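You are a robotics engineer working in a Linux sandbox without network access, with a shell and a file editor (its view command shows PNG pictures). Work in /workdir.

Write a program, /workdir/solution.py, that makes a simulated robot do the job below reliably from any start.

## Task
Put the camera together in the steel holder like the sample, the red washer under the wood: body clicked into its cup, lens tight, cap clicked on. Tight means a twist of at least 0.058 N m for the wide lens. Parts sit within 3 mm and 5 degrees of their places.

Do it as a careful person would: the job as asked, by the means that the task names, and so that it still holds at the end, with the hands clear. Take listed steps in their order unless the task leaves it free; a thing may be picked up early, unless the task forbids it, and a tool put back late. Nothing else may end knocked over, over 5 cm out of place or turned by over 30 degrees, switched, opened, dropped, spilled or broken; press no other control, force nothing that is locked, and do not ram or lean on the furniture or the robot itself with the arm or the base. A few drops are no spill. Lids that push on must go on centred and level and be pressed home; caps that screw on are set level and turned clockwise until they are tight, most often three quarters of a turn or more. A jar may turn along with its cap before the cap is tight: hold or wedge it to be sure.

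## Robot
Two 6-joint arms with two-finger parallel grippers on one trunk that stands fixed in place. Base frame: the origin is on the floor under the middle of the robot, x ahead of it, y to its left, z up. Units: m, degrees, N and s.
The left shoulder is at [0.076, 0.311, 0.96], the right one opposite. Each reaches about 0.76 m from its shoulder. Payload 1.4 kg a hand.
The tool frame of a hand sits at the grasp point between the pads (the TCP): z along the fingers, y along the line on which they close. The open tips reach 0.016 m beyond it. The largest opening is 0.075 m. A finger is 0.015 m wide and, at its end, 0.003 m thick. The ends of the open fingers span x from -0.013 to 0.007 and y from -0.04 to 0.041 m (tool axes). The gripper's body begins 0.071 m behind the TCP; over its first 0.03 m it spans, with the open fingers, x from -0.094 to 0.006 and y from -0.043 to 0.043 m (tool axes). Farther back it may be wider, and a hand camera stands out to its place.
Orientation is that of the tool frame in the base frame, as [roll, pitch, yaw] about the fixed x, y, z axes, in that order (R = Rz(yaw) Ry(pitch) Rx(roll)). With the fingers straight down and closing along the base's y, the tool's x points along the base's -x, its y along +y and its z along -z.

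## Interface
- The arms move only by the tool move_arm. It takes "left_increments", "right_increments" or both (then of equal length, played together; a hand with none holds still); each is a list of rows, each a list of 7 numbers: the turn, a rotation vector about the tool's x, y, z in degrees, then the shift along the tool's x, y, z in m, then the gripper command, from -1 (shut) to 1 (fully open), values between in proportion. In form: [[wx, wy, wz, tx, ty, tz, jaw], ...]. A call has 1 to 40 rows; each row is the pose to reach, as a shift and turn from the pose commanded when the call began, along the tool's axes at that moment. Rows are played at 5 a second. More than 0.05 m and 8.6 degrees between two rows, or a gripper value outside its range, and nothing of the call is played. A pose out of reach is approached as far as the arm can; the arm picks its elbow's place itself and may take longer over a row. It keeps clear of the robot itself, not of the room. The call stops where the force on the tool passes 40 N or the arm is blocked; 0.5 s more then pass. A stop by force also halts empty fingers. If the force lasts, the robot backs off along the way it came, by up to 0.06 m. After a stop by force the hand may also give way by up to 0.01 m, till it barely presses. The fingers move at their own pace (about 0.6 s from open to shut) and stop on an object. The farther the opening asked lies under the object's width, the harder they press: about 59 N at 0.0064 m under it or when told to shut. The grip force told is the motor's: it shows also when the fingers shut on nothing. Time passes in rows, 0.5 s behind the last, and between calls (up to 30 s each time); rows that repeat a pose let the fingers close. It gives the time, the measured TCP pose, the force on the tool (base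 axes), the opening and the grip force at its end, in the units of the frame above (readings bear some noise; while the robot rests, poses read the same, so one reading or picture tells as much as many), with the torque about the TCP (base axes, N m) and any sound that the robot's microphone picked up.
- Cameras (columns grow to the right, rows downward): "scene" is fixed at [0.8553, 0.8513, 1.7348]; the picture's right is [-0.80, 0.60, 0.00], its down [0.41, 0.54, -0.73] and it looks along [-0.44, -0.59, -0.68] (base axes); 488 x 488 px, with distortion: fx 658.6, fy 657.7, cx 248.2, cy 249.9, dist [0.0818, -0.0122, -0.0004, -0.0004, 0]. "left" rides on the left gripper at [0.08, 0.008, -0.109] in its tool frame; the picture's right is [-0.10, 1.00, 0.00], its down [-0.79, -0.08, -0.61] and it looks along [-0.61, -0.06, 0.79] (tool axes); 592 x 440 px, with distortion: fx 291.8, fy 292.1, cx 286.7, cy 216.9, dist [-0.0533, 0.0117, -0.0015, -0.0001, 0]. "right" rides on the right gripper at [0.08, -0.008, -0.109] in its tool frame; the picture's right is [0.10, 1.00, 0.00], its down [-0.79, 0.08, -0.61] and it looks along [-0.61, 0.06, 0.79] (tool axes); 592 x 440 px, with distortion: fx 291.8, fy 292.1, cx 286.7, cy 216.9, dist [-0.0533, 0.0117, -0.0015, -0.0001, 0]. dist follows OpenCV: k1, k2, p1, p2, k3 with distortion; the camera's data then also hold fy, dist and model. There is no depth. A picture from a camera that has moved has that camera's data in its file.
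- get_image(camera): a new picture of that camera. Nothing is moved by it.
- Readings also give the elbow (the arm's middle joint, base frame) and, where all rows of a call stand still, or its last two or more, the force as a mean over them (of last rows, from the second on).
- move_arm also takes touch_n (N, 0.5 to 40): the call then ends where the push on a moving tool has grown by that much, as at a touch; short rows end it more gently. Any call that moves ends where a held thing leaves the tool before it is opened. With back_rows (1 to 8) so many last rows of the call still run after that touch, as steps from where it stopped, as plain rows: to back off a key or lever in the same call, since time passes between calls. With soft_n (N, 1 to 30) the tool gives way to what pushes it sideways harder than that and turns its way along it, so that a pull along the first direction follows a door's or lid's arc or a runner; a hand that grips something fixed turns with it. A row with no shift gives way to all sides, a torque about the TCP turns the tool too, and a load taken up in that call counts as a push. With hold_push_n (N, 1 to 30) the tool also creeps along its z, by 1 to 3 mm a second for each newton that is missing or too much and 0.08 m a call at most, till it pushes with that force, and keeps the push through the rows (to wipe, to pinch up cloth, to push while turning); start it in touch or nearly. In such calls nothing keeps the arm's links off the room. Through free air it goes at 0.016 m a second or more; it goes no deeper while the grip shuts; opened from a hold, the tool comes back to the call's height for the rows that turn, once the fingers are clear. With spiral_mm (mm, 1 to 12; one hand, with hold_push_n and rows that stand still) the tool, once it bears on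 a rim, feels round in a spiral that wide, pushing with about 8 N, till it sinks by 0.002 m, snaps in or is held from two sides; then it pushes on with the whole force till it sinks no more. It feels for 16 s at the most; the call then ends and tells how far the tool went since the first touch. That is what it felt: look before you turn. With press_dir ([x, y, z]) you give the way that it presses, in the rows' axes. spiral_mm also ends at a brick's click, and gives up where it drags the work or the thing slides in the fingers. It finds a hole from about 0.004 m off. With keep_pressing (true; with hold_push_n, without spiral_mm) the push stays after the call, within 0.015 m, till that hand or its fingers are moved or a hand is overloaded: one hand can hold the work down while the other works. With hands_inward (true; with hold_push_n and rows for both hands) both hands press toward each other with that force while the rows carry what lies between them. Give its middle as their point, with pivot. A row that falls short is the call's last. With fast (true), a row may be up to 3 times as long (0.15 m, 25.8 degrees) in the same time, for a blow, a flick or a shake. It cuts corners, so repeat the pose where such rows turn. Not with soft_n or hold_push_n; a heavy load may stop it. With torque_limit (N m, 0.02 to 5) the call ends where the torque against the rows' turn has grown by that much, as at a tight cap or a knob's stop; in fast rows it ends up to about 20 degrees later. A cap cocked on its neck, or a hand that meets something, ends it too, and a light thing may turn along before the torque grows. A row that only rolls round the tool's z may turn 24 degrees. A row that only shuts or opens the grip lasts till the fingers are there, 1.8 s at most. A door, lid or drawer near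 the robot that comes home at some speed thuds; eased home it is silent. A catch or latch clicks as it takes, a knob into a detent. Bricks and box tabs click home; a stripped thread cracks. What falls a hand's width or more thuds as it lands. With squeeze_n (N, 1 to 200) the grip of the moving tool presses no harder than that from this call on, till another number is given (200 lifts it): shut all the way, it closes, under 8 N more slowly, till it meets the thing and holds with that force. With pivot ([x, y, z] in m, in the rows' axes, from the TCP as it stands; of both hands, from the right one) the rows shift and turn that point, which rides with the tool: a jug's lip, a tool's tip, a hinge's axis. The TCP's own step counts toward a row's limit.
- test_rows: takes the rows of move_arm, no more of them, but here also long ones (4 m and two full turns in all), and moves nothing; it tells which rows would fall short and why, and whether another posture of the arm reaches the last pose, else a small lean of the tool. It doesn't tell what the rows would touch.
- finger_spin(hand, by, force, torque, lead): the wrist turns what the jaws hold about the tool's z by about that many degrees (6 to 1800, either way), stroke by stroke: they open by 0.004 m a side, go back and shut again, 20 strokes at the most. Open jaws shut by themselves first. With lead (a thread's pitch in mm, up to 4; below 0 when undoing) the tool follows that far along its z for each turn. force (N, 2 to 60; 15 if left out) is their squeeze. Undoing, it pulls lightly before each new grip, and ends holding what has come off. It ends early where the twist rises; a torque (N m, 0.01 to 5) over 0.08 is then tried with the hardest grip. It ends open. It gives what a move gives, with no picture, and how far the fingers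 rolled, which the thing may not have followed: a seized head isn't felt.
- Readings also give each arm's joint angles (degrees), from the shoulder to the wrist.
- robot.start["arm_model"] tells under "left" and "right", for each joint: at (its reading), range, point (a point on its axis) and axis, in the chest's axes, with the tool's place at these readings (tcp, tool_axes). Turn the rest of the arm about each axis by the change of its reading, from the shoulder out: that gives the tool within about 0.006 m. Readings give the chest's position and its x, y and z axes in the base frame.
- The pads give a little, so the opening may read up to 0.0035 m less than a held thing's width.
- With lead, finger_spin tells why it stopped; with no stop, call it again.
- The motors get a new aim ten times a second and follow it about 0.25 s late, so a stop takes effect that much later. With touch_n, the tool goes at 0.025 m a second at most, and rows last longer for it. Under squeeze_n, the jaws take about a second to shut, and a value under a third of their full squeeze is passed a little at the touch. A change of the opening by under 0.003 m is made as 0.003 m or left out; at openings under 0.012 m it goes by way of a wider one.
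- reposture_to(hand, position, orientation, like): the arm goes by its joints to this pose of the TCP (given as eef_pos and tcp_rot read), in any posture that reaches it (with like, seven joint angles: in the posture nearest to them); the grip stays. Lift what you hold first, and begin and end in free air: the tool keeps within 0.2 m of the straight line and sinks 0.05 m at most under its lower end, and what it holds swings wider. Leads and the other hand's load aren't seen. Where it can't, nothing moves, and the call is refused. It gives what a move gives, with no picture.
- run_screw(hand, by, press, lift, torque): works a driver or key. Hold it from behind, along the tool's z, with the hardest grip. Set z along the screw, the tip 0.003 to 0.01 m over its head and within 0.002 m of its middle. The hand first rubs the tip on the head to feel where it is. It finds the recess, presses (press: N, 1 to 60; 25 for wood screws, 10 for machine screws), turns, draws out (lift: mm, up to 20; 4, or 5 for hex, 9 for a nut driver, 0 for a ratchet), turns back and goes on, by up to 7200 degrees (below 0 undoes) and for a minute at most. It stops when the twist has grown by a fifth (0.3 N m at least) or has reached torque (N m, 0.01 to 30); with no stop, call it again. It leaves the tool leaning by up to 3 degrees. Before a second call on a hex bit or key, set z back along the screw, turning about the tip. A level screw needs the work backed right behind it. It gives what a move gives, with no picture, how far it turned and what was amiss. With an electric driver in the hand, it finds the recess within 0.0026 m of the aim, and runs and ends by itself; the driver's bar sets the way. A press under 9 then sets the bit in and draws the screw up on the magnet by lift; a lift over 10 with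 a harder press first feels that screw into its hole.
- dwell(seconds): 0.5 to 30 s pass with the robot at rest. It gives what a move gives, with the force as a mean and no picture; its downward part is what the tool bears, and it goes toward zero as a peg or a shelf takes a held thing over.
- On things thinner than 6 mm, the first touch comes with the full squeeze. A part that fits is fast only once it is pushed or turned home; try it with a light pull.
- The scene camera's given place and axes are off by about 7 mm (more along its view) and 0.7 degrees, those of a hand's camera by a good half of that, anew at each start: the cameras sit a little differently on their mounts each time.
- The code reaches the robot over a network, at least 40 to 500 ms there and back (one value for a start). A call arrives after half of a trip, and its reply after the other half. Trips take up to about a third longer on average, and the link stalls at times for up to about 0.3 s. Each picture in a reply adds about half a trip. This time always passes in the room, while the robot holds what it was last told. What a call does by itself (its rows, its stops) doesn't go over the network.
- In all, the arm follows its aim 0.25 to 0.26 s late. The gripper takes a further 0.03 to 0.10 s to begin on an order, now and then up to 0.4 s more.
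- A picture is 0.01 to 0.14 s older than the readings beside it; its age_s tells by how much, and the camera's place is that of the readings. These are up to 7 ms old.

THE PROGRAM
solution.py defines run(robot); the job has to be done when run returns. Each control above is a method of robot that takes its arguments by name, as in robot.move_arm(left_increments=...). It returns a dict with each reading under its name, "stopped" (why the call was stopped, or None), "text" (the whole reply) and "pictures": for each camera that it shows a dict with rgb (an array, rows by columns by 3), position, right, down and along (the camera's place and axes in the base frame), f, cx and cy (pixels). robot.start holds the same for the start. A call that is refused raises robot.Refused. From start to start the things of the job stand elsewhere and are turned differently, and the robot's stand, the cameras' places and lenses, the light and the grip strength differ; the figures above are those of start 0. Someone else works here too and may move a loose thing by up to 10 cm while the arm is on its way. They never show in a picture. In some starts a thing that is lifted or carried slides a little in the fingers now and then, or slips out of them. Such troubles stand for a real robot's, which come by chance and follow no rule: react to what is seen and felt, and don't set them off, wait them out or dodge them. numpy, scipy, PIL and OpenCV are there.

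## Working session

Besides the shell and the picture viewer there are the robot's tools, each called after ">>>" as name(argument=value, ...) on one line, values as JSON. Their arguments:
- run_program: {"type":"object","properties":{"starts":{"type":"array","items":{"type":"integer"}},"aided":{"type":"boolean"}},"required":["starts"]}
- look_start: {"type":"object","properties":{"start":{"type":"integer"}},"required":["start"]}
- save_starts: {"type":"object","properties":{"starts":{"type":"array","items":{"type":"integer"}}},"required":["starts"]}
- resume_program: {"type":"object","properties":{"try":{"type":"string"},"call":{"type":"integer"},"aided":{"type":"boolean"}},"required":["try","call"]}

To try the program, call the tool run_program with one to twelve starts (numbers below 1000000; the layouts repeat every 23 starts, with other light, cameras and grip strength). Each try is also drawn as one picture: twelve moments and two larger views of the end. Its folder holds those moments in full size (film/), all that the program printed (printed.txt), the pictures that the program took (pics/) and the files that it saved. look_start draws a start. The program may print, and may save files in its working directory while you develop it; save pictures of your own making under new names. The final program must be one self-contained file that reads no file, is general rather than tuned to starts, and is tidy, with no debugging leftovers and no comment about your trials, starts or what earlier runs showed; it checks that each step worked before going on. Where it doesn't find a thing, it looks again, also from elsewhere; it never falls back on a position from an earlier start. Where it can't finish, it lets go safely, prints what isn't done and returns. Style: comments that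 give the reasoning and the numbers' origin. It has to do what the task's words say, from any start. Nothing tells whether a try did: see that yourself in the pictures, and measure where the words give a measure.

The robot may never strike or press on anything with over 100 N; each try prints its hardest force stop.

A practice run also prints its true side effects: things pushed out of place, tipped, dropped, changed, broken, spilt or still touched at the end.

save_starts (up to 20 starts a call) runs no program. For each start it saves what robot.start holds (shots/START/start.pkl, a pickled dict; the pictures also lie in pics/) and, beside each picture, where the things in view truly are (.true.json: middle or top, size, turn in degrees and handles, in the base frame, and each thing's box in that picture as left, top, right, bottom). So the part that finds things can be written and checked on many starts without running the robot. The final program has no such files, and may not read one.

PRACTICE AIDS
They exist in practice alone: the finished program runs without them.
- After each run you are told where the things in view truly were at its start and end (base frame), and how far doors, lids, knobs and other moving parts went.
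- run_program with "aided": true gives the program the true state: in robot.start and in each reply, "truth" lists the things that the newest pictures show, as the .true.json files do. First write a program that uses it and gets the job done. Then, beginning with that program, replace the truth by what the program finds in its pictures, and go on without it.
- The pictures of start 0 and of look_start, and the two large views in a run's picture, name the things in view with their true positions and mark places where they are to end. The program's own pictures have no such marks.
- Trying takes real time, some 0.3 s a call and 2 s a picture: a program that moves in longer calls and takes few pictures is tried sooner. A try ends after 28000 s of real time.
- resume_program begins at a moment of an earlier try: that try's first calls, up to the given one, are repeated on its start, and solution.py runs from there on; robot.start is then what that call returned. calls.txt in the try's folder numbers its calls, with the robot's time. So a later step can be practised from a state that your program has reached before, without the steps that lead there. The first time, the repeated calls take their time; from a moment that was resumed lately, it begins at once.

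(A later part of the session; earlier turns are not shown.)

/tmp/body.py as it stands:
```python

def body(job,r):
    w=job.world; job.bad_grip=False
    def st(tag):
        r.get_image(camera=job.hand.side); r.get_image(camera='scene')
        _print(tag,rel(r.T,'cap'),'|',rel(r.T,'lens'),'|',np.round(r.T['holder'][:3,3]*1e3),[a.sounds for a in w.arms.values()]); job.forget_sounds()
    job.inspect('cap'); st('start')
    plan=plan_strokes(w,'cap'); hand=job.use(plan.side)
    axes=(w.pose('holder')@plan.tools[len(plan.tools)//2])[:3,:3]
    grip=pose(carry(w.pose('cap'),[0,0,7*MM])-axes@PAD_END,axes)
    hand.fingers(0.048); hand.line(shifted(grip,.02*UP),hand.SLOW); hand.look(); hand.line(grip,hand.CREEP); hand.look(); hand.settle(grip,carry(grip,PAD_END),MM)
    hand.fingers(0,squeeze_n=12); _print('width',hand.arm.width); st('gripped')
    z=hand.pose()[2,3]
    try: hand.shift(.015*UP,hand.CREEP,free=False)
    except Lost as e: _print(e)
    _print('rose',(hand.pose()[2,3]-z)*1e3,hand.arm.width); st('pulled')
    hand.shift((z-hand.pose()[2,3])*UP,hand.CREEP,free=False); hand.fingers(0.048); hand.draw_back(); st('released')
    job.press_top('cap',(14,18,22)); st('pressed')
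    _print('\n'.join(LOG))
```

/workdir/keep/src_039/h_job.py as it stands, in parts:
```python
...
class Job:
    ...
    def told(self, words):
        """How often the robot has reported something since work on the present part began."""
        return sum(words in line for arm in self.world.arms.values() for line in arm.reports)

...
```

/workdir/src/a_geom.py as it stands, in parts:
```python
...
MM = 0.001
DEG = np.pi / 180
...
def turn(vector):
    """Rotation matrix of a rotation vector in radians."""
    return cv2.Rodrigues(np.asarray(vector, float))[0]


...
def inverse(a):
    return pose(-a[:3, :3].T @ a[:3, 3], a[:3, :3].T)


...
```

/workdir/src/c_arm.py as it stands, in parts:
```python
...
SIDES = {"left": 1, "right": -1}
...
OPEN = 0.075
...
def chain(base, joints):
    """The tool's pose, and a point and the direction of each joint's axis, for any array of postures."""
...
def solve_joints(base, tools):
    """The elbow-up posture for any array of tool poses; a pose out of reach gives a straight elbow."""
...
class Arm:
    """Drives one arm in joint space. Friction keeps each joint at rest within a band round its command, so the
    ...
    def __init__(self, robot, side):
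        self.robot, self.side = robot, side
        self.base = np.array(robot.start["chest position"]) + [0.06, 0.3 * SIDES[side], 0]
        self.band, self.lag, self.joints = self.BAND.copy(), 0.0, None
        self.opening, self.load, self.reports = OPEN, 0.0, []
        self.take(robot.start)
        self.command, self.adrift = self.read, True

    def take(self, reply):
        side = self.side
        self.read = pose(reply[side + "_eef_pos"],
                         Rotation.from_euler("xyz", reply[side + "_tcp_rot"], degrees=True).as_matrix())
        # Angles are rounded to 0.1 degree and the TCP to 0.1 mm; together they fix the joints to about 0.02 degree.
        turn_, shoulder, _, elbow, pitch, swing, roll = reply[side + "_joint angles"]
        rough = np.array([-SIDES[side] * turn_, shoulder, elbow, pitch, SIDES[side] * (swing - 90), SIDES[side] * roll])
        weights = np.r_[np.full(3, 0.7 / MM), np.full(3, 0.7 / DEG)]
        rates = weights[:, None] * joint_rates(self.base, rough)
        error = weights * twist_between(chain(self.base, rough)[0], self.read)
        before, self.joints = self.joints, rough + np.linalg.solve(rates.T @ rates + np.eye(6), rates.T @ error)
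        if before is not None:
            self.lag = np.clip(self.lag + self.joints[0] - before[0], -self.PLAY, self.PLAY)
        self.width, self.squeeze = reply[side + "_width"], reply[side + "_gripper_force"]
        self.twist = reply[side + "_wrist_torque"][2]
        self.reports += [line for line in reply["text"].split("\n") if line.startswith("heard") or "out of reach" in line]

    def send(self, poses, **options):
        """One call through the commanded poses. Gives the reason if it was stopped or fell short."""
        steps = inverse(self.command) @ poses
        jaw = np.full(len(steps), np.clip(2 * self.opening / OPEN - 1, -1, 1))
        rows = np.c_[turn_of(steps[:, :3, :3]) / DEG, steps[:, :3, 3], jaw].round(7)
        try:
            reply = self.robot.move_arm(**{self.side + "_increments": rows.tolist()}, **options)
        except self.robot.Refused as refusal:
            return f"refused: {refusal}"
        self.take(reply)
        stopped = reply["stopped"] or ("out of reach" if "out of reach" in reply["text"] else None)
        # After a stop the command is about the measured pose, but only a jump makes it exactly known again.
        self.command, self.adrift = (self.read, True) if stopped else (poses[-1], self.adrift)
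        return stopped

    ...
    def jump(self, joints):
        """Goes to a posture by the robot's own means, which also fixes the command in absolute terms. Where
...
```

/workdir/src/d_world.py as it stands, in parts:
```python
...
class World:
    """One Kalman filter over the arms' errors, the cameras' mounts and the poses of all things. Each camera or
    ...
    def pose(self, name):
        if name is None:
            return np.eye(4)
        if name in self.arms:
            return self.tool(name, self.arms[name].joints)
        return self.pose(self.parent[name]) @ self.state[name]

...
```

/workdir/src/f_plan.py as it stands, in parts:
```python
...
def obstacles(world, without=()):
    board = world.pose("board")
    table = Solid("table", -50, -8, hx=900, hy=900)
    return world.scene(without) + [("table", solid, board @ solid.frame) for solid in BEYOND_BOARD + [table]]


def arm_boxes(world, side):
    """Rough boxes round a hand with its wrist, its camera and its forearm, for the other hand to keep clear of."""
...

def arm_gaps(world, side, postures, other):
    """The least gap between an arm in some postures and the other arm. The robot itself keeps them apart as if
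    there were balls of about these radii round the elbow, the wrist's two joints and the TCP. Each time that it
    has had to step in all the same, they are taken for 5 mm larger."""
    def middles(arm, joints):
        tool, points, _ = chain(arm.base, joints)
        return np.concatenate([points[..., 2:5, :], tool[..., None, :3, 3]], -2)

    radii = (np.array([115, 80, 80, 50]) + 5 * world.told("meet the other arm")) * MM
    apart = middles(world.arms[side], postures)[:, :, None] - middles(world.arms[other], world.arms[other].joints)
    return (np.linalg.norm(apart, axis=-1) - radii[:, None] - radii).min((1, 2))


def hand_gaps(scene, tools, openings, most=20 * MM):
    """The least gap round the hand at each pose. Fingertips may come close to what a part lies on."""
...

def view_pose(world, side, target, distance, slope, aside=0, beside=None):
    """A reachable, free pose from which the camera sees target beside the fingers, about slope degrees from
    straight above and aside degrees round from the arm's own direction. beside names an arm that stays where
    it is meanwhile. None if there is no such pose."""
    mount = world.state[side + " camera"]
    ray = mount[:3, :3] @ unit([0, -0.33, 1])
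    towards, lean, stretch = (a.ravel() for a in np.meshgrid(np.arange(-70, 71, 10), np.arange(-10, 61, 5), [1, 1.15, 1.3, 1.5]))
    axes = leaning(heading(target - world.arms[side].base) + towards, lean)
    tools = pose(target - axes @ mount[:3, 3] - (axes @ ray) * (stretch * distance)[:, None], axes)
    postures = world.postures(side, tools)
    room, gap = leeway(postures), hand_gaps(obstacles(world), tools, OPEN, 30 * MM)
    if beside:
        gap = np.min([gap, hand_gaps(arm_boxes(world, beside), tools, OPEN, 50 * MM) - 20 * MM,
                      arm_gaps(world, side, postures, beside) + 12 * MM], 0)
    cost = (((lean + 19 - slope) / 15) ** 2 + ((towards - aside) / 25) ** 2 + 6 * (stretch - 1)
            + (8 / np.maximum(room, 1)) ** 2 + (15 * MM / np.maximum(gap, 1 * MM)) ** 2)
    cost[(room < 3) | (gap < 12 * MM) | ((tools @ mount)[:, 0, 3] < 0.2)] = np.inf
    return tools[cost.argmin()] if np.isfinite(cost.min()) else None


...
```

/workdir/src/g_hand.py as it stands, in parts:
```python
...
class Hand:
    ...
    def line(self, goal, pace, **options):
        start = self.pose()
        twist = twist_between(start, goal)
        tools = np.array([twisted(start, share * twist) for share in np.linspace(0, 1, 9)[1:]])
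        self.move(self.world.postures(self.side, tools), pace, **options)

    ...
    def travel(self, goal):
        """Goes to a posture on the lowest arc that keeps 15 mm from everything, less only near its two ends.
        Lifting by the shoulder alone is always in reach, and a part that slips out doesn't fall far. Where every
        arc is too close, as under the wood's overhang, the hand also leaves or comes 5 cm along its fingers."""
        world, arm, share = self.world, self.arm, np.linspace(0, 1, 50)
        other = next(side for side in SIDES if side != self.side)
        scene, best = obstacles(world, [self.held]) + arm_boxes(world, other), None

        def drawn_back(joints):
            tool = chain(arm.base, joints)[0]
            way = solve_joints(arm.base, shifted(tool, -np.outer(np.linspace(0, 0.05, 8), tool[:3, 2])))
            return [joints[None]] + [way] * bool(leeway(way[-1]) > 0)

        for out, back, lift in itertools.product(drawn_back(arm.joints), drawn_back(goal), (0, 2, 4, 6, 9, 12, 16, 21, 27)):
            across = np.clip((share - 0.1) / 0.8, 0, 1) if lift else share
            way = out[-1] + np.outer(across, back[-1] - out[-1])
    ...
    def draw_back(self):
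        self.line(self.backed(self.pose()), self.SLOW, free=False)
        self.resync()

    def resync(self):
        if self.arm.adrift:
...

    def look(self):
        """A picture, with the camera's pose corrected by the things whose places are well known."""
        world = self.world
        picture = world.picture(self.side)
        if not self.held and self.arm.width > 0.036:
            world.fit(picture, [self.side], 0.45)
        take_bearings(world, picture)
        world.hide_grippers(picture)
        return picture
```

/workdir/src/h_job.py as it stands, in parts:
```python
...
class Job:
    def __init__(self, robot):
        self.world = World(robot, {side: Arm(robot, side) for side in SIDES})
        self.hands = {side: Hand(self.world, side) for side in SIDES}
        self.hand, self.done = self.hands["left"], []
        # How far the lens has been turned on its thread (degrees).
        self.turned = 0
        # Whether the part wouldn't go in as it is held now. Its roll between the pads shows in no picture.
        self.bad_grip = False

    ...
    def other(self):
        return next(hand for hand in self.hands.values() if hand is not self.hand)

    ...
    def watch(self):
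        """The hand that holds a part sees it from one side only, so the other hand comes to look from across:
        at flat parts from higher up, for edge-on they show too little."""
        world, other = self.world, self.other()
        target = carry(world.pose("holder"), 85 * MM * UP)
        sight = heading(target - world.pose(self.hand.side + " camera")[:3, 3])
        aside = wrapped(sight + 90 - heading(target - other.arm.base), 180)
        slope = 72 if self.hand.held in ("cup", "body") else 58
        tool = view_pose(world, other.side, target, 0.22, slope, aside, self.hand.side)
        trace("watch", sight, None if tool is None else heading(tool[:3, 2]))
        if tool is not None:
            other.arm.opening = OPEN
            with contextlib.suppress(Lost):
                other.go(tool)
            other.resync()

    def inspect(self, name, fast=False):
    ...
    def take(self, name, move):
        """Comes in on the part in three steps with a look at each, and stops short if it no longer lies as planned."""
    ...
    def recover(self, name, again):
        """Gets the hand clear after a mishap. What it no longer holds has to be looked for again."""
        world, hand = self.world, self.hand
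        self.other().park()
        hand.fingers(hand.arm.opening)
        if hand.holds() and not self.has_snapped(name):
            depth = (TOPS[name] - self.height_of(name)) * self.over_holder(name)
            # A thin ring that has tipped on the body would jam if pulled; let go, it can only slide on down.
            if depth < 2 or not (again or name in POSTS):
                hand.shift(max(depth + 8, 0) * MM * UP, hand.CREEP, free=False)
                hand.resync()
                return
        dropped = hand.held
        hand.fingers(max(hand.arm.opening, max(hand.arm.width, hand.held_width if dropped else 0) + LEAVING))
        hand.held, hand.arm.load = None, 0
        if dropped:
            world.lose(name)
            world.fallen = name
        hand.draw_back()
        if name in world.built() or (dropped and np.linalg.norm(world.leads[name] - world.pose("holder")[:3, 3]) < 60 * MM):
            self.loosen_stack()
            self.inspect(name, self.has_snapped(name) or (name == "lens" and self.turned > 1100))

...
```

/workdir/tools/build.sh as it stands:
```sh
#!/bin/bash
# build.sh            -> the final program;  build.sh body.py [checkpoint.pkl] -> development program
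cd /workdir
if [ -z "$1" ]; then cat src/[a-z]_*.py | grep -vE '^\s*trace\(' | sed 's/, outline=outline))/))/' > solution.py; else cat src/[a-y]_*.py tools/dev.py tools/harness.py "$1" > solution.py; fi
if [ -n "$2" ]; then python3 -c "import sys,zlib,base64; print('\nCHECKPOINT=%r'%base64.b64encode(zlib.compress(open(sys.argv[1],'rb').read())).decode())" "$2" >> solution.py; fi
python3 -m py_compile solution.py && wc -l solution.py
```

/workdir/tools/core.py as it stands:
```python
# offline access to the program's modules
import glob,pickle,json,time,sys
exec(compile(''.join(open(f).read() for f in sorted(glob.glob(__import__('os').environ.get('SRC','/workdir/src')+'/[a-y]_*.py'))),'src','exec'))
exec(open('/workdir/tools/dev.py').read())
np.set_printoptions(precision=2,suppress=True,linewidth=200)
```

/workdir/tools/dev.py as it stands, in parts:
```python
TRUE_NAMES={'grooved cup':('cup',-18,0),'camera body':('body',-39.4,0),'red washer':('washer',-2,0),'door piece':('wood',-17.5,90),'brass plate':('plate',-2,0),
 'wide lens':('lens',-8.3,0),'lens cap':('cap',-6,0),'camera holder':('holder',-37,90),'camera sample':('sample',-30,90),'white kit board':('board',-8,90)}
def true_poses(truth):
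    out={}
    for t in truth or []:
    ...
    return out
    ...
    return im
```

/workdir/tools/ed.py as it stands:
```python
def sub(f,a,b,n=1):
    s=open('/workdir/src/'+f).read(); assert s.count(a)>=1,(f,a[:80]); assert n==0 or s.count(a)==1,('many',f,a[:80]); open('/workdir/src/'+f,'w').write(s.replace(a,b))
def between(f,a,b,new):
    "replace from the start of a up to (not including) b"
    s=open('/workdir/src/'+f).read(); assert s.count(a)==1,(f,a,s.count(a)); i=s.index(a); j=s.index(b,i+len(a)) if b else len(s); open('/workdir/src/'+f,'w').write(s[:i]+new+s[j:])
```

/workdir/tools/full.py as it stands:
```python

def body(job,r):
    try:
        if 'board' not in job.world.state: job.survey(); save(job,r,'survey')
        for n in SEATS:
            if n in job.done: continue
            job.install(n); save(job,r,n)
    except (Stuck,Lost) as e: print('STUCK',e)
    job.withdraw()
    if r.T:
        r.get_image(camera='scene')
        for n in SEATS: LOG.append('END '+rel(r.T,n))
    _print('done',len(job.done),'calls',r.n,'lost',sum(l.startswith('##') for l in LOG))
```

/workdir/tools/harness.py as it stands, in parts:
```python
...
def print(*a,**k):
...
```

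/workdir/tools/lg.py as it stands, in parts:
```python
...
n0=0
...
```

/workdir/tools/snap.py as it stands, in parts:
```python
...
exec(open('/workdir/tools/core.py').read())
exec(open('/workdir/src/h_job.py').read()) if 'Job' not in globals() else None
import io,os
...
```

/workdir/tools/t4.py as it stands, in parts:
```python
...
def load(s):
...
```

```bash
cd /workdir; grep -n '^ *!\|^##' runs/039_start83/trace.txt | cut -c1-170 | head -30; cat > /tmp/w3.py <<'EOF'
import pickle,numpy as np,sys
exec(open('/workdir/tools/core.py').read())
L=pickle.load(open('/workdir/runs/%s/log.pkl'%sys.argv[1],'rb'))
np.set_printoptions(precision=2,suppress=True,linewidth=200)
for side in sys.argv[2:]:
  base=np.array([0.06,0.3*SIDES[side],0.96]); prev=None
  for i in range(1,len(L)):
    n,k,o,c=L[i-1]
    if n=='reposture_to' and k['hand']==side: print(i,'JUMP',o['stopped'])
    if n!='move_arm' or side+'_increments' not in k: continue
    q=solve_joints(base,pose(o[side+'_eef_pos'],Rotation.from_euler('xyz',o[side+'_tcp_rot'],degrees=True).as_matrix()))
    cmd0=c[side]; rows=np.array(k[side+'_increments'])
    P=np.array([cmd0@pose(r[3:6],turn(r[:3]*DEG)) for r in rows]); Q=solve_joints(base,P)
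    if prev is not None and len(Q)>4 and (np.abs(q-prev)[1:3].min()>2 or o['stopped']): print(i,'dq',np.round((q-prev)[1:4]),'lead',(Q[-2]-q)[1:4],o['stopped'] or '')
    prev=q
EOF
python3 /tmp/w3.py 039_start83 left
```

```text
47:   !152 heard: snap
69:   !203 stopped in row 10 (right hand): the held thing left the tool; the commanded pose is now the measured one
70:## 203 wood: stopped in row 10 (right hand): the held thing left the tool; the commanded pose is now the measured one
186:   !654 heard: snap
1 JUMP None
6 dq [ 16. -23.   9.] lead [ 0.94 -0.55  0.3 ] 
8 dq [-33.  29.  14.] lead [-0.59  0.36  0.41] 
15 dq [ 33. -28. -19.] lead [ 0.9  -0.39 -0.86] 
17 dq [ -8.  35. -23.] lead [-0.84  0.24 -0.29] 
27 dq [ 18. -36. -12.] lead [ 0.97 -0.79 -0.27] 
89 dq [  9. -17.  34.] lead [ 0.98 -0.12 -0.58] 
98 dq [-11.  16.  -1.] lead [-1.62  0.54 -0.02] 
99 dq [-8. 17.  0.] lead [ 0.52 -0.35 -0.42] 
105 dq [-4. -3.  7.] lead [-1.23 -0.31  0.61] 
107 dq [ 15. -18.  15.] lead [ 0.74 -0.57  0.02] 
116 dq [-12.  13. -45.] lead [-1.25  0.2  -0.89] 
154 dq [-10.   4.   6.] lead [-1.35  0.3   1.11] 
165 dq [  4. -22. -19.] lead [ 0.73 -0.44  0.05] 
191 dq [-15.   5.  33.] lead [-1.    0.32  0.88] 
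192 dq [-18.   6.  40.] lead [-0.74  0.1   0.88] 
243 dq [ 27. -37. -16.] lead [ 0.33  0.14 -0.54] 
304 dq [-27.  37.  16.] lead [-0.47 -0.14  1.23] 
311 dq [ 40. -11. -60.] lead [ 0.53  0.62 -0.46] 
323 dq [-5. -8. -7.] lead [ 0.36  0.53 -0.92] 
362 dq [ -5.  32. -17.] lead [ 0.32  0.33 -0.12] 
374 dq [  6. -30.  13.] lead [ 0.4   0.26 -0.14] 
460 dq [-2.  4. -2.] lead [-2.11  1.5  -0.63] 
491 dq [ 17. -31.  29.] lead [-0.13  1.05  0.2 ] 
522 dq [ 3. -5.  4.] lead [-0.36  1.25 -0.66] 
524 dq [-2.  4. -4.] lead [0.2  0.78 0.21] 
532 dq [-2.  4. -4.] lead [0.13 0.66 0.43] 
538 dq [ 2. -4.  3.] lead [-0.1   1.17 -0.69] 
544 dq [ 3. -5.  4.] lead [-0.04  0.78 -0.1 ] 
554 dq [-2.  5. -5.] lead [0.39 0.09 0.83] 
560 dq [ 2. -4.  4.] lead [-0.02  0.67 -0.04] 
591 dq [-12.  24. -25.] lead [-1.73  1.1  -0.03] 
593 dq [ 13. -26.  26.] lead [-0.38  1.31  0.16] 
599 dq [-12.  26. -28.] lead [-1.89  1.52  1.12] 
601 dq [ 12. -25.  26.] lead [0.03 0.79 0.58] 
606 dq [-12.  25. -27.] lead [-1.9   1.08  0.59] 
610 dq [-21.  59.  -5.] lead [-1.54  0.63  0.59] 
622 dq [  9. -40.  13.] lead [0.19 0.14 0.65] 
623 dq [ 19. -36.  12.] lead [ 0.25  0.77 -0.11] 
644 dq [-2. -5.  7.] lead [-2.25  0.95  0.4 ] 
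646 dq [ -7.  19. -20.] lead [-1.71  0.63  0.3 ] 
655 dq [-4. -2.  6.] lead [-1.91  0.16  0.59] 
658 dq [-17.  14.  23.] lead [-1.21  0.44  1.2 ] 
659 dq [-21.  18.  29.] lead [-0.26 -0.42  1.5 ] 
```

```bash
cd /workdir; cat > /tmp/w4.py <<'EOF'
import pickle,numpy as np,sys,glob
exec(open('/workdir/tools/core.py').read())
np.set_printoptions(precision=2,suppress=True,linewidth=200)
res={}
for d in sorted(glob.glob('/workdir/runs/03[5-9]_start*')):
  try: L=pickle.load(open(d+'/log.pkl','rb'))
  except Exception: continue
  if not L or L[0][0]!='reposture_to': continue
  for side in SIDES:
    base=np.array([0.06,0.3*SIDES[side],0.96]); prev=None; tag='clean'; off=None
    for i in range(1,len(L)):
        n,k,o,c=L[i-1]
        mine=(k.get('hand')==side) or side+'_increments' in k
        if n=='get_image': continue
        if not mine:
            if o['stopped'] and tag=='clean':
                tag='other:'+o['stopped'].split(':')[1][:22]
                rd=pose(o[side+'_eef_pos'],Rotation.from_euler('xyz',o[side+'_tcp_rot'],degrees=True).as_matrix())
                off=inverse(c[side])@rd
            continue
        if n=='reposture_to': tag='clean'; off=None; prev=None; continue
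        if o['stopped'] or 'out of reach' in o['text']: tag='own'; continue
        q=solve_joints(base,pose(o[side+'_eef_pos'],Rotation.from_euler('xyz',o[side+'_tcp_rot'],degrees=True).as_matrix()))
        cmd0=c[side]; rows=np.array(k[side+'_increments'])
        P=np.array([cmd0@pose(r[3:6],turn(r[:3]*DEG)) for r in rows]); Q=solve_joints(base,P)
        if prev is not None and len(Q)>8 and np.abs(q-prev)[1:3].min()>8 and rows[-1][6]>-0.99:
            up=(Q[-5]-Q[-8]>0).astype(int); e=Q[-2]-q-Arm.BAND[up,np.arange(6)]
            e2=e if off is None else solve_joints(base,P[-2]@off)-q-Arm.BAND[up,np.arange(6)]
            res.setdefault(tag,[]).append(np.r_[e,e2])
        prev=q
for t,v in res.items():
    v=np.array(v); print(t,len(v),'rms',np.sqrt(np.median(v[:,:6]**2,0)),'if reset',np.sqrt(np.median(v[:,6:]**2,0)))
EOF
python3 /tmp/w4.py
```

```text
clean 541 rms [0.11 0.24 0.2  0.17 0.15 0.12] if reset [0.11 0.24 0.2  0.17 0.15 0.12]
own 2 rms [0.14 0.33 1.09 0.57 0.16 0.2 ] if reset [0.14 0.33 1.09 0.57 0.16 0.2 ]
other: the held thing left t 51 rms [0.13 0.34 0.29 0.24 0.2  0.18] if reset [0.13 0.33 0.27 0.24 0.19 0.15]
other: the torque grew by th 6 rms [0.15 0.23 0.22 0.09 0.16 0.15] if reset [0.15 0.32 0.08 0.12 0.12 0.13]
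```

```bash
cd /workdir; python3 tools/lg.py 039_start83 188 250 | cut -c1-150 | grep -v pic; python3 - <<'EOF'
import pickle,numpy as np
L=pickle.load(open('/workdir/runs/039_start83/log.pkl','rb'))
print(L[202][2]['text'])
for i in (191,192,193,200,202,203,204,205,206,207,208,209,210,240,242,243):
    o=L[i-1][2]; print(i,L[i-1][0],o['left_eef_pos'],o['left_joint angles'],o['left_wrist_force'])
EOF
```

```text
188 move l 2 jaw0.20  w45.2 g0 [603.1  59.4 831.5] [25.1, 47.2, 0.0, 86.2, -5.1, 94.0, -1.1] 
189 move l 19 jaw0.20  w45.2 g0 [587.5  66.2 899.8] [25.2, 37.1, 0.0, 87.1, 4.0, 94.3, -0.8] 
191 move l 21 jaw0.20  w45.2 g0 [504.3 325.5 926.2] [-2.3, 22.2, 0.0, 92.2, 36.7, 92.5, -0.2] 
192 move l 21 jaw0.20  w45.2 g0 [266.4 444.8 986.3] [-35.1, 4.6, 0.0, 98.3, 76.4, 90.1, 0.5] 
193 move r 33 jaw0.71  w63.9 g0 [ 468.  -142.9  826.6] [15.8, 22.3, 0.0, 131.6, -23.7, 71.0, -19.3] 
195 move r 13 jaw0.71  w63.9 g0 [ 468.5 -141.2  804.8] [15.4, 26.9, 0.0, 131.3, -27.3, 69.7, -18.1] 
197 move r 12 jaw0.71  w63.9 g0 [ 472.6 -137.4  786.7] [16.0, 31.1, 0.0, 130.3, -30.3, 70.5, -18.2] 
199 move r 2 jaw-1.00 {'squeeze_n': 50} w49.6 g50 [ 472.3 -136.6  786.6] [16.2, 31.1, 0.0, 130.3, -30.3, 70.6, -18.2] 
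200 move r 14 jaw-1.00  w49.6 g50 [ 471.7 -136.5  811.5] [16.2, 26.1, 0.0, 129.7, -24.6, 70.6, -18.3] 
202 move r 21 jaw-1.00  w49.6 g50 [ 489.1 -152.7  819.5] [25.5, 38.8, 0.0, 91.5, 31.4, 99.2, -35.9] 
203 move r 21 jaw-1.00  w0.0 g38 [ 473.5 -170.5  839.8] [30.0, 49.0, 0.0, 73.3, 58.8, 113.7, -44.4] stopped in row 10 (right hand): the held thing lef
204 move r 2 jaw-1.00  w0.0 g38 [ 473.4 -170.6  839.7] [30.0, 49.0, 0.0, 73.3, 58.8, 113.7, -44.4] 
205 move r 2 jaw0.51  w57.1 g0 [ 473.6 -170.6  839.7] [30.0, 49.0, 0.0, 73.3, 58.8, 113.7, -44.4] 
206 move r 14 jaw0.51  w57.1 g0 [ 463.2 -165.4  874.1] [31.3, 45.5, 0.0, 71.6, 64.9, 113.6, -43.5] 
207 repo r 0   w57.1 g0 [ 463.6 -165.5  874. ] [31.2, 45.5, 0.0, 71.6, 64.8, 113.6, -43.5] 
208 move r 25 jaw1.00  w75.1 g0 [ 436.4 -206.8  895.4] [14.1, 26.0, 0.0, 91.1, 51.0, 90.5, 0.4] 
210 move r 22 jaw0.71  w63.9 g0 [ 443.  -204.9  854.6] [5.2, 30.2, 0.0, 96.8, 44.8, 80.7, 50.2] 
211 move r 22 jaw0.71  w63.9 g0 [ 469.3 -230.3  824.3] [-3.6, 34.2, 0.0, 102.8, 38.6, 71.0, 100.2] 
213 move r 13 jaw0.71  w63.9 g0 [ 470.5 -226.4  803.4] [-3.1, 36.8, 0.0, 104.3, 33.9, 70.7, 100.4] 
215 move r 12 jaw0.71  w63.9 g0 [ 470.6 -225.   785.7] [-3.1, 38.9, 0.0, 106.0, 29.3, 70.1, 100.8] 
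217 move r 2 jaw-1.00 {'squeeze_n': 50} w49.6 g50 [ 470.5 -224.8  785.6] [-3.1, 38.9, 0.0, 106.0, 29.3, 70.1, 100.8] 
218 move r 14 jaw-1.00  w49.6 g50 [ 470.1 -224.7  810.4] [-3.1, 35.5, 0.0, 105.0, 33.7, 70.1, 100.8] 
220 move r 29 jaw-1.00  w49.6 g49 [ 486.7 -112.1  845.4] [11.7, 29.5, 0.0, 114.2, -3.6, 65.3, 44.9] 
221 move r 29 jaw-1.00  w49.6 g50 [480.4  -3.  866.9] [26.8, 31.7, 0.0, 123.0, -43.2, 59.9, -12.6] 
223 move r 12 jaw-1.00  w49.6 g50 [476.8  -3.1 847.1] [27.0, 34.5, 0.0, 123.3, -45.0, 59.8, -12.9] 
225 move r 10 jaw-1.00  w49.6 g50 [478.9  -2.4 843.6] [27.1, 35.5, 0.0, 123.0, -45.8, 60.2, -13.0] 
226 move r 2 jaw0.54  w57.8 g0 [481.4  -1.3 847.8] [27.0, 35.5, 0.0, 123.0, -47.1, 60.1, -12.9] 
227 move r 19 jaw0.54  w57.8 g0 [470.2 -20.8 913.8] [25.2, 21.1, 0.0, 125.4, -35.0, 58.5, -13.4] 
229 move r 29 jaw0.31  w48.6 g0 [509.1 -20.4 936.1] [43.7, 29.6, 0.0, 96.7, 7.2, 116.5, -61.0] 
230 move r 29 jaw0.31  w48.6 g0 [462.   15.1 898.9] [57.7, 56.4, 0.0, 75.7, 38.9, 160.2, -97.0] 
232 move r 13 jaw0.31  w48.6 g0 [466.9  12.3 882.1] [57.0, 58.2, 0.0, 76.7, 34.4, 160.1, -99.0] 
234 move r 13 jaw0.31  w48.6 g0 [472.   10.1 864.2] [56.3, 60.2, 0.0, 77.5, 29.4, 159.9, -100.7] 
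236 move r 8 jaw0.31  w48.6 g0 [472.4   8.8 863.2] [56.2, 60.2, 0.0, 77.5, 29.6, 159.7, -100.3] 
237 move r 2 jaw-1.00 {'squeeze_n': 50} w34.7 g50 [472.6   8.5 863.4] [56.2, 60.2, 0.0, 77.5, 29.6, 159.7, -100.4] 
238 move r 14 jaw-1.00  w34.7 g50 [473.5   8.8 885.5] [56.1, 57.4, 0.0, 77.4, 32.2, 159.8, -100.8] 
240 move r 31 jaw-1.00  w34.7 g50 [496.5  17.8 918.5] [54.0, 53.8, 0.0, 73.7, 7.1, 160.3, -40.6] 
241 move r 31 jaw-1.00  w34.7 g50 [554.6  85.  912. ] [51.8, 59.5, 0.0, 68.6, -21.9, 160.8, 27.8] 
242 move r 31 jaw-1.00  w34.7 g50 [589.9 104.5 896.9] [49.8, 73.9, 0.0, 64.2, -50.0, 161.2, 90.9] 
243 move l 32 jaw1.00  w75.1 g0 [ 480.8   71.  1003.4] [31.7, 31.2, 0.0, 61.5, 59.9, 105.1, 23.2] 
246 move r 13 jaw-1.00  w34.7 g50 [589.6 107.4 894.3] [49.7, 74.0, 0.0, 65.2, -51.4, 159.2, 90.8] 
249 move r 12 jaw-1.00  w34.7 g51 [587.7 108.5 886. ] [49.8, 74.7, 0.0, 65.1, -51.3, 159.3, 90.9] 
time_s: 515.0
left_eef_pos: [0.2669, 0.4451, 0.9865]
left_tcp_rot: [179.9, 0.8, -144.4]
left_wrist_force: [-0.3, 0.3, 0.1]
left_wrist_torque: [0.02, 0.0, -0.01]
left_width: 0.0452
left_gripper_force: 0.0
left_joint angles: [-35.1, 4.7, 0.0, 98.1, 76.4, 90.1, 0.6]
left_elbow: [0.094, 0.3241, 1.2228]
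right_eef_pos: [0.4735, -0.1705, 0.8398]
right_tcp_rot: [-163.4, -17.2, -107.9]
right_wrist_force: [0.2, -0.5, 0.1]
right_wrist_torque: [-0.03, -0.02, -0.01]
right_width: 0.0
right_gripper_force: 37.7
right_joint angles: [30.0, 49.0, 0.0, 73.3, 58.8, 113.7, -44.4]
right_elbow: [0.25, -0.1899, 1.1329]
right joints allow a turn about the tool's z of: [170.0, -70.0]
chest position: [-0.0, 0.0, 0.9599]
chest axes: [[1.0, 0.0, 0.0], [0.0, 1.0, 0.0], [0.0, 0.0, 1.0]]
stopped in row 10 (right hand): the held thing left the tool; the commanded pose is now the measured one
191 move_arm [0.5043, 0.3255, 0.9262] [-2.3, 22.2, 0.0, 92.2, 36.7, 92.5, -0.2] [-4.8, 0.6, -1.9]
192 move_arm [0.2664, 0.4448, 0.9863] [-35.1, 4.6, 0.0, 98.3, 76.4, 90.1, 0.5] [-3.4, -3.5, -2.4]
193 move_arm [0.2664, 0.4448, 0.9863] [-35.1, 4.6, 0.0, 98.3, 76.5, 90.1, 0.5] [-2.1, -1.4, -0.9]
200 move_arm [0.2666, 0.4451, 0.9864] [-35.1, 4.7, 0.0, 98.2, 76.5, 90.1, 0.5] [-1.3, -1.5, -0.7]
202 move_arm [0.2666, 0.4452, 0.9864] [-35.1, 4.7, 0.0, 98.1, 76.5, 90.1, 0.5] [0.2, -1.3, -0.9]
203 move_arm [0.2669, 0.4451, 0.9865] [-35.1, 4.7, 0.0, 98.1, 76.4, 90.1, 0.6] [-0.3, 0.3, 0.1]
204 move_arm [0.2669, 0.4451, 0.9865] [-35.1, 4.7, 0.0, 98.1, 76.5, 90.1, 0.5] [0.3, -0.2, -1.1]
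205 move_arm [0.2669, 0.4451, 0.9865] [-35.1, 4.7, 0.0, 98.1, 76.5, 90.1, 0.5] [0.3, -0.7, 0.0]
206 move_arm [0.2669, 0.4451, 0.9865] [-35.1, 4.7, 0.0, 98.1, 76.5, 90.1, 0.5] [-0.3, -0.4, 0.0]
207 reposture_to [0.2669, 0.4451, 0.9865] [-35.1, 4.7, 0.0, 98.1, 76.5, 90.1, 0.5] [0.2, 0.6, 0.6]
208 move_arm [0.2669, 0.4451, 0.9865] [-35.1, 4.7, 0.0, 98.1, 76.5, 90.1, 0.5] [0.0, 0.4, -0.1]Traceback (most recent call last):
  File "<stdin>", line 5, in <module>
KeyError: 'left_eef_pos'
```

```bash
cd /workdir; sed -i 's/off=inverse(c\[side\])@rd/off=rd@inverse(c[side])/; s/solve_joints(base,P\[-2\]@off)/solve_joints(base,off@P[-2])/' /tmp/w4.py; python3 /tmp/w4.py;  sed -i "s/03\[5-9\]_start\*/039_start83/" /tmp/w4.py; python3 /tmp/w4.py
```

```text
clean 541 rms [0.11 0.24 0.2  0.17 0.15 0.12] if reset [0.11 0.24 0.2  0.17 0.15 0.12]
own 2 rms [0.14 0.33 1.09 0.57 0.16 0.2 ] if reset [0.14 0.33 1.09 0.57 0.16 0.2 ]
other: the held thing left t 51 rms [0.13 0.34 0.29 0.24 0.2  0.18] if reset [0.12 0.27 0.27 0.22 0.16 0.13]
other: the torque grew by th 6 rms [0.15 0.23 0.22 0.09 0.16 0.15] if reset [0.15 0.28 0.19 0.12 0.14 0.14]
clean 32 rms [0.13 0.2  0.23 0.11 0.11 0.16] if reset [0.13 0.2  0.23 0.11 0.11 0.16]
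other: the held thing left t 9 rms [0.43 0.73 0.84 0.23 0.13 0.32] if reset [0.22 0.16 0.28 0.36 0.09 0.11]
```

```bash
cd /workdir; cat > /tmp/e3.py <<'EOF'
exec(open('/workdir/tools/ed.py').read())
sub('c_arm.py','''        self.opening, self.load, self.reports = OPEN, 0.0, []
''','''        self.opening, self.load, self.reports, self.other = OPEN, 0.0, [], None
''')
sub('c_arm.py','''        self.reports += [line for line in reply["text"].split("\\n") if line.startswith("heard") or "out of reach" in line]
''','''
    def take_both(self, reply):
        """Every reply tells of both arms, and a stop of either sets both commands to about the measured poses.
        Rows count from the command, so it has to be known exactly, as it is again only after a jump."""
        self.reports += [line for line in reply["text"].split("\\n") if line.startswith("heard") or "out of reach" in line]
        for arm in (self, self.other):
            arm.take(reply)
            if reply["stopped"]:
                arm.command, arm.adrift = arm.read, True
''')
sub('c_arm.py','''        self.take(reply)
        stopped = reply["stopped"] or ("out of reach" if "out of reach" in reply["text"] else None)
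        # After a stop the command is about the measured pose, but only a jump makes it exactly known again.
''','''        self.take_both(reply)
        stopped = reply["stopped"] or ("out of reach" if "out of reach" in reply["text"] else None)
''')
sub('c_arm.py','''        self.take(reply)
        self.command, self.adrift = (self.read, True) if reply["stopped"] else (goal, False)
''','''        self.take_both(reply)
        if not reply["stopped"]:
            self.command, self.adrift = goal, False
''')
sub('h_job.py','''        self.world = World(robot, {side: Arm(robot, side) for side in SIDES})
''','''        left, right = Arm(robot, "left"), Arm(robot, "right")
        left.other, right.other = right, left
        self.world = World(robot, {"left": left, "right": right})
''')
sub('g_hand.py','''        other = next(side for side in SIDES if side != self.side)
        scene, best = obstacles(world, [self.held]) + arm_boxes(world, other), None
''','''        if arm.adrift:
            arm.jump(arm.joints + arm.band.mean(0))
        scene, best = obstacles(world, [self.held]) + arm_boxes(world, arm.other.side), None
''')
between('g_hand.py','''        self.resync()

    def resync(self):''','''
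    def look(''','')
sub('h_job.py','''            other.resync()
''','')
sub('h_job.py','''                hand.resync()
''','')
sub('f_plan.py','''def arm_gaps(world, side, postures, other):''','''def arm_gaps(world, side, postures):''')
sub('f_plan.py','''    def middles(arm, joints):
        tool, points, _ = chain(arm.base, joints)''','''    def middles(base, joints):
        tool, points, _ = chain(base, joints)''')
sub('f_plan.py','''    radii = (np.array([115, 80, 80, 50]) + 5 * world.told("meet the other arm")) * MM
    apart = middles(world.arms[side], postures)[:, :, None] - middles(world.arms[other], world.arms[other].joints)
''','''    arm, radii = world.arms[side], (np.array([115, 80, 80, 50]) + 5 * world.told("meet the other arm")) * MM
    apart = middles(arm.base, postures)[:, :, None] - middles(arm.other.base, arm.other.joints)
''')
sub('f_plan.py','''aside=0, beside=None):''','''aside=0, crowded=False):''')
sub('f_plan.py','''beside names an arm that stays where
    it is meanwhile. None if there is no such pose."""''','''With crowded, the other arm stays
    where it is meanwhile. None if there is no such pose."""''')
sub('f_plan.py','''    if beside:
        gap = np.min([gap, hand_gaps(arm_boxes(world, beside), tools, OPEN, 50 * MM) - 20 * MM,
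                      arm_gaps(world, side, postures, beside) + 12 * MM], 0)
''','''    if crowded:
        gap = np.min([gap, hand_gaps(arm_boxes(world, world.arms[side].other.side), tools, OPEN, 50 * MM) - 20 * MM,
                      arm_gaps(world, side, postures) + 12 * MM], 0)
''')
sub('h_job.py','''aside, self.hand.side)''','''aside, crowded=True)''')
sub('h_job.py','''        return next(hand for hand in self.hands.values() if hand is not self.hand)''','''        return self.hands[self.hand.arm.other.side]''')
EOF
python3 /tmp/e3.py; grep -n "resync\|adrift" src/*.py; grep -n "def draw_back" -A8 src/g_hand.py
```

```text
src/c_arm.py:107:        self.command, self.adrift = self.read, True
src/c_arm.py:132:                arm.command, arm.adrift = arm.read, True
src/c_arm.py:145:        self.command, self.adrift = (self.read, True) if stopped else (poses[-1], self.adrift)
src/c_arm.py:167:            self.command, self.adrift = goal, False
src/g_hand.py:48:        if arm.adrift:
src/h_job.py:52:            hand.parked = not hand.arm.adrift
135:    def draw_back(self):
136-        self.line(self.backed(self.pose()), self.SLOW, free=False)
137-
138-    def look(self):
139-        """A picture, with the camera's pose corrected by the things whose places are well known."""
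140-        world = self.world
141-        picture = world.picture(self.side)
142-        if not self.held and self.arm.width > 0.036:
143-            world.fit(picture, [self.side], 0.45)
```

```bash
cd /workdir; tools/build.sh tools/full.py
```

```text
2262 solution.py
```

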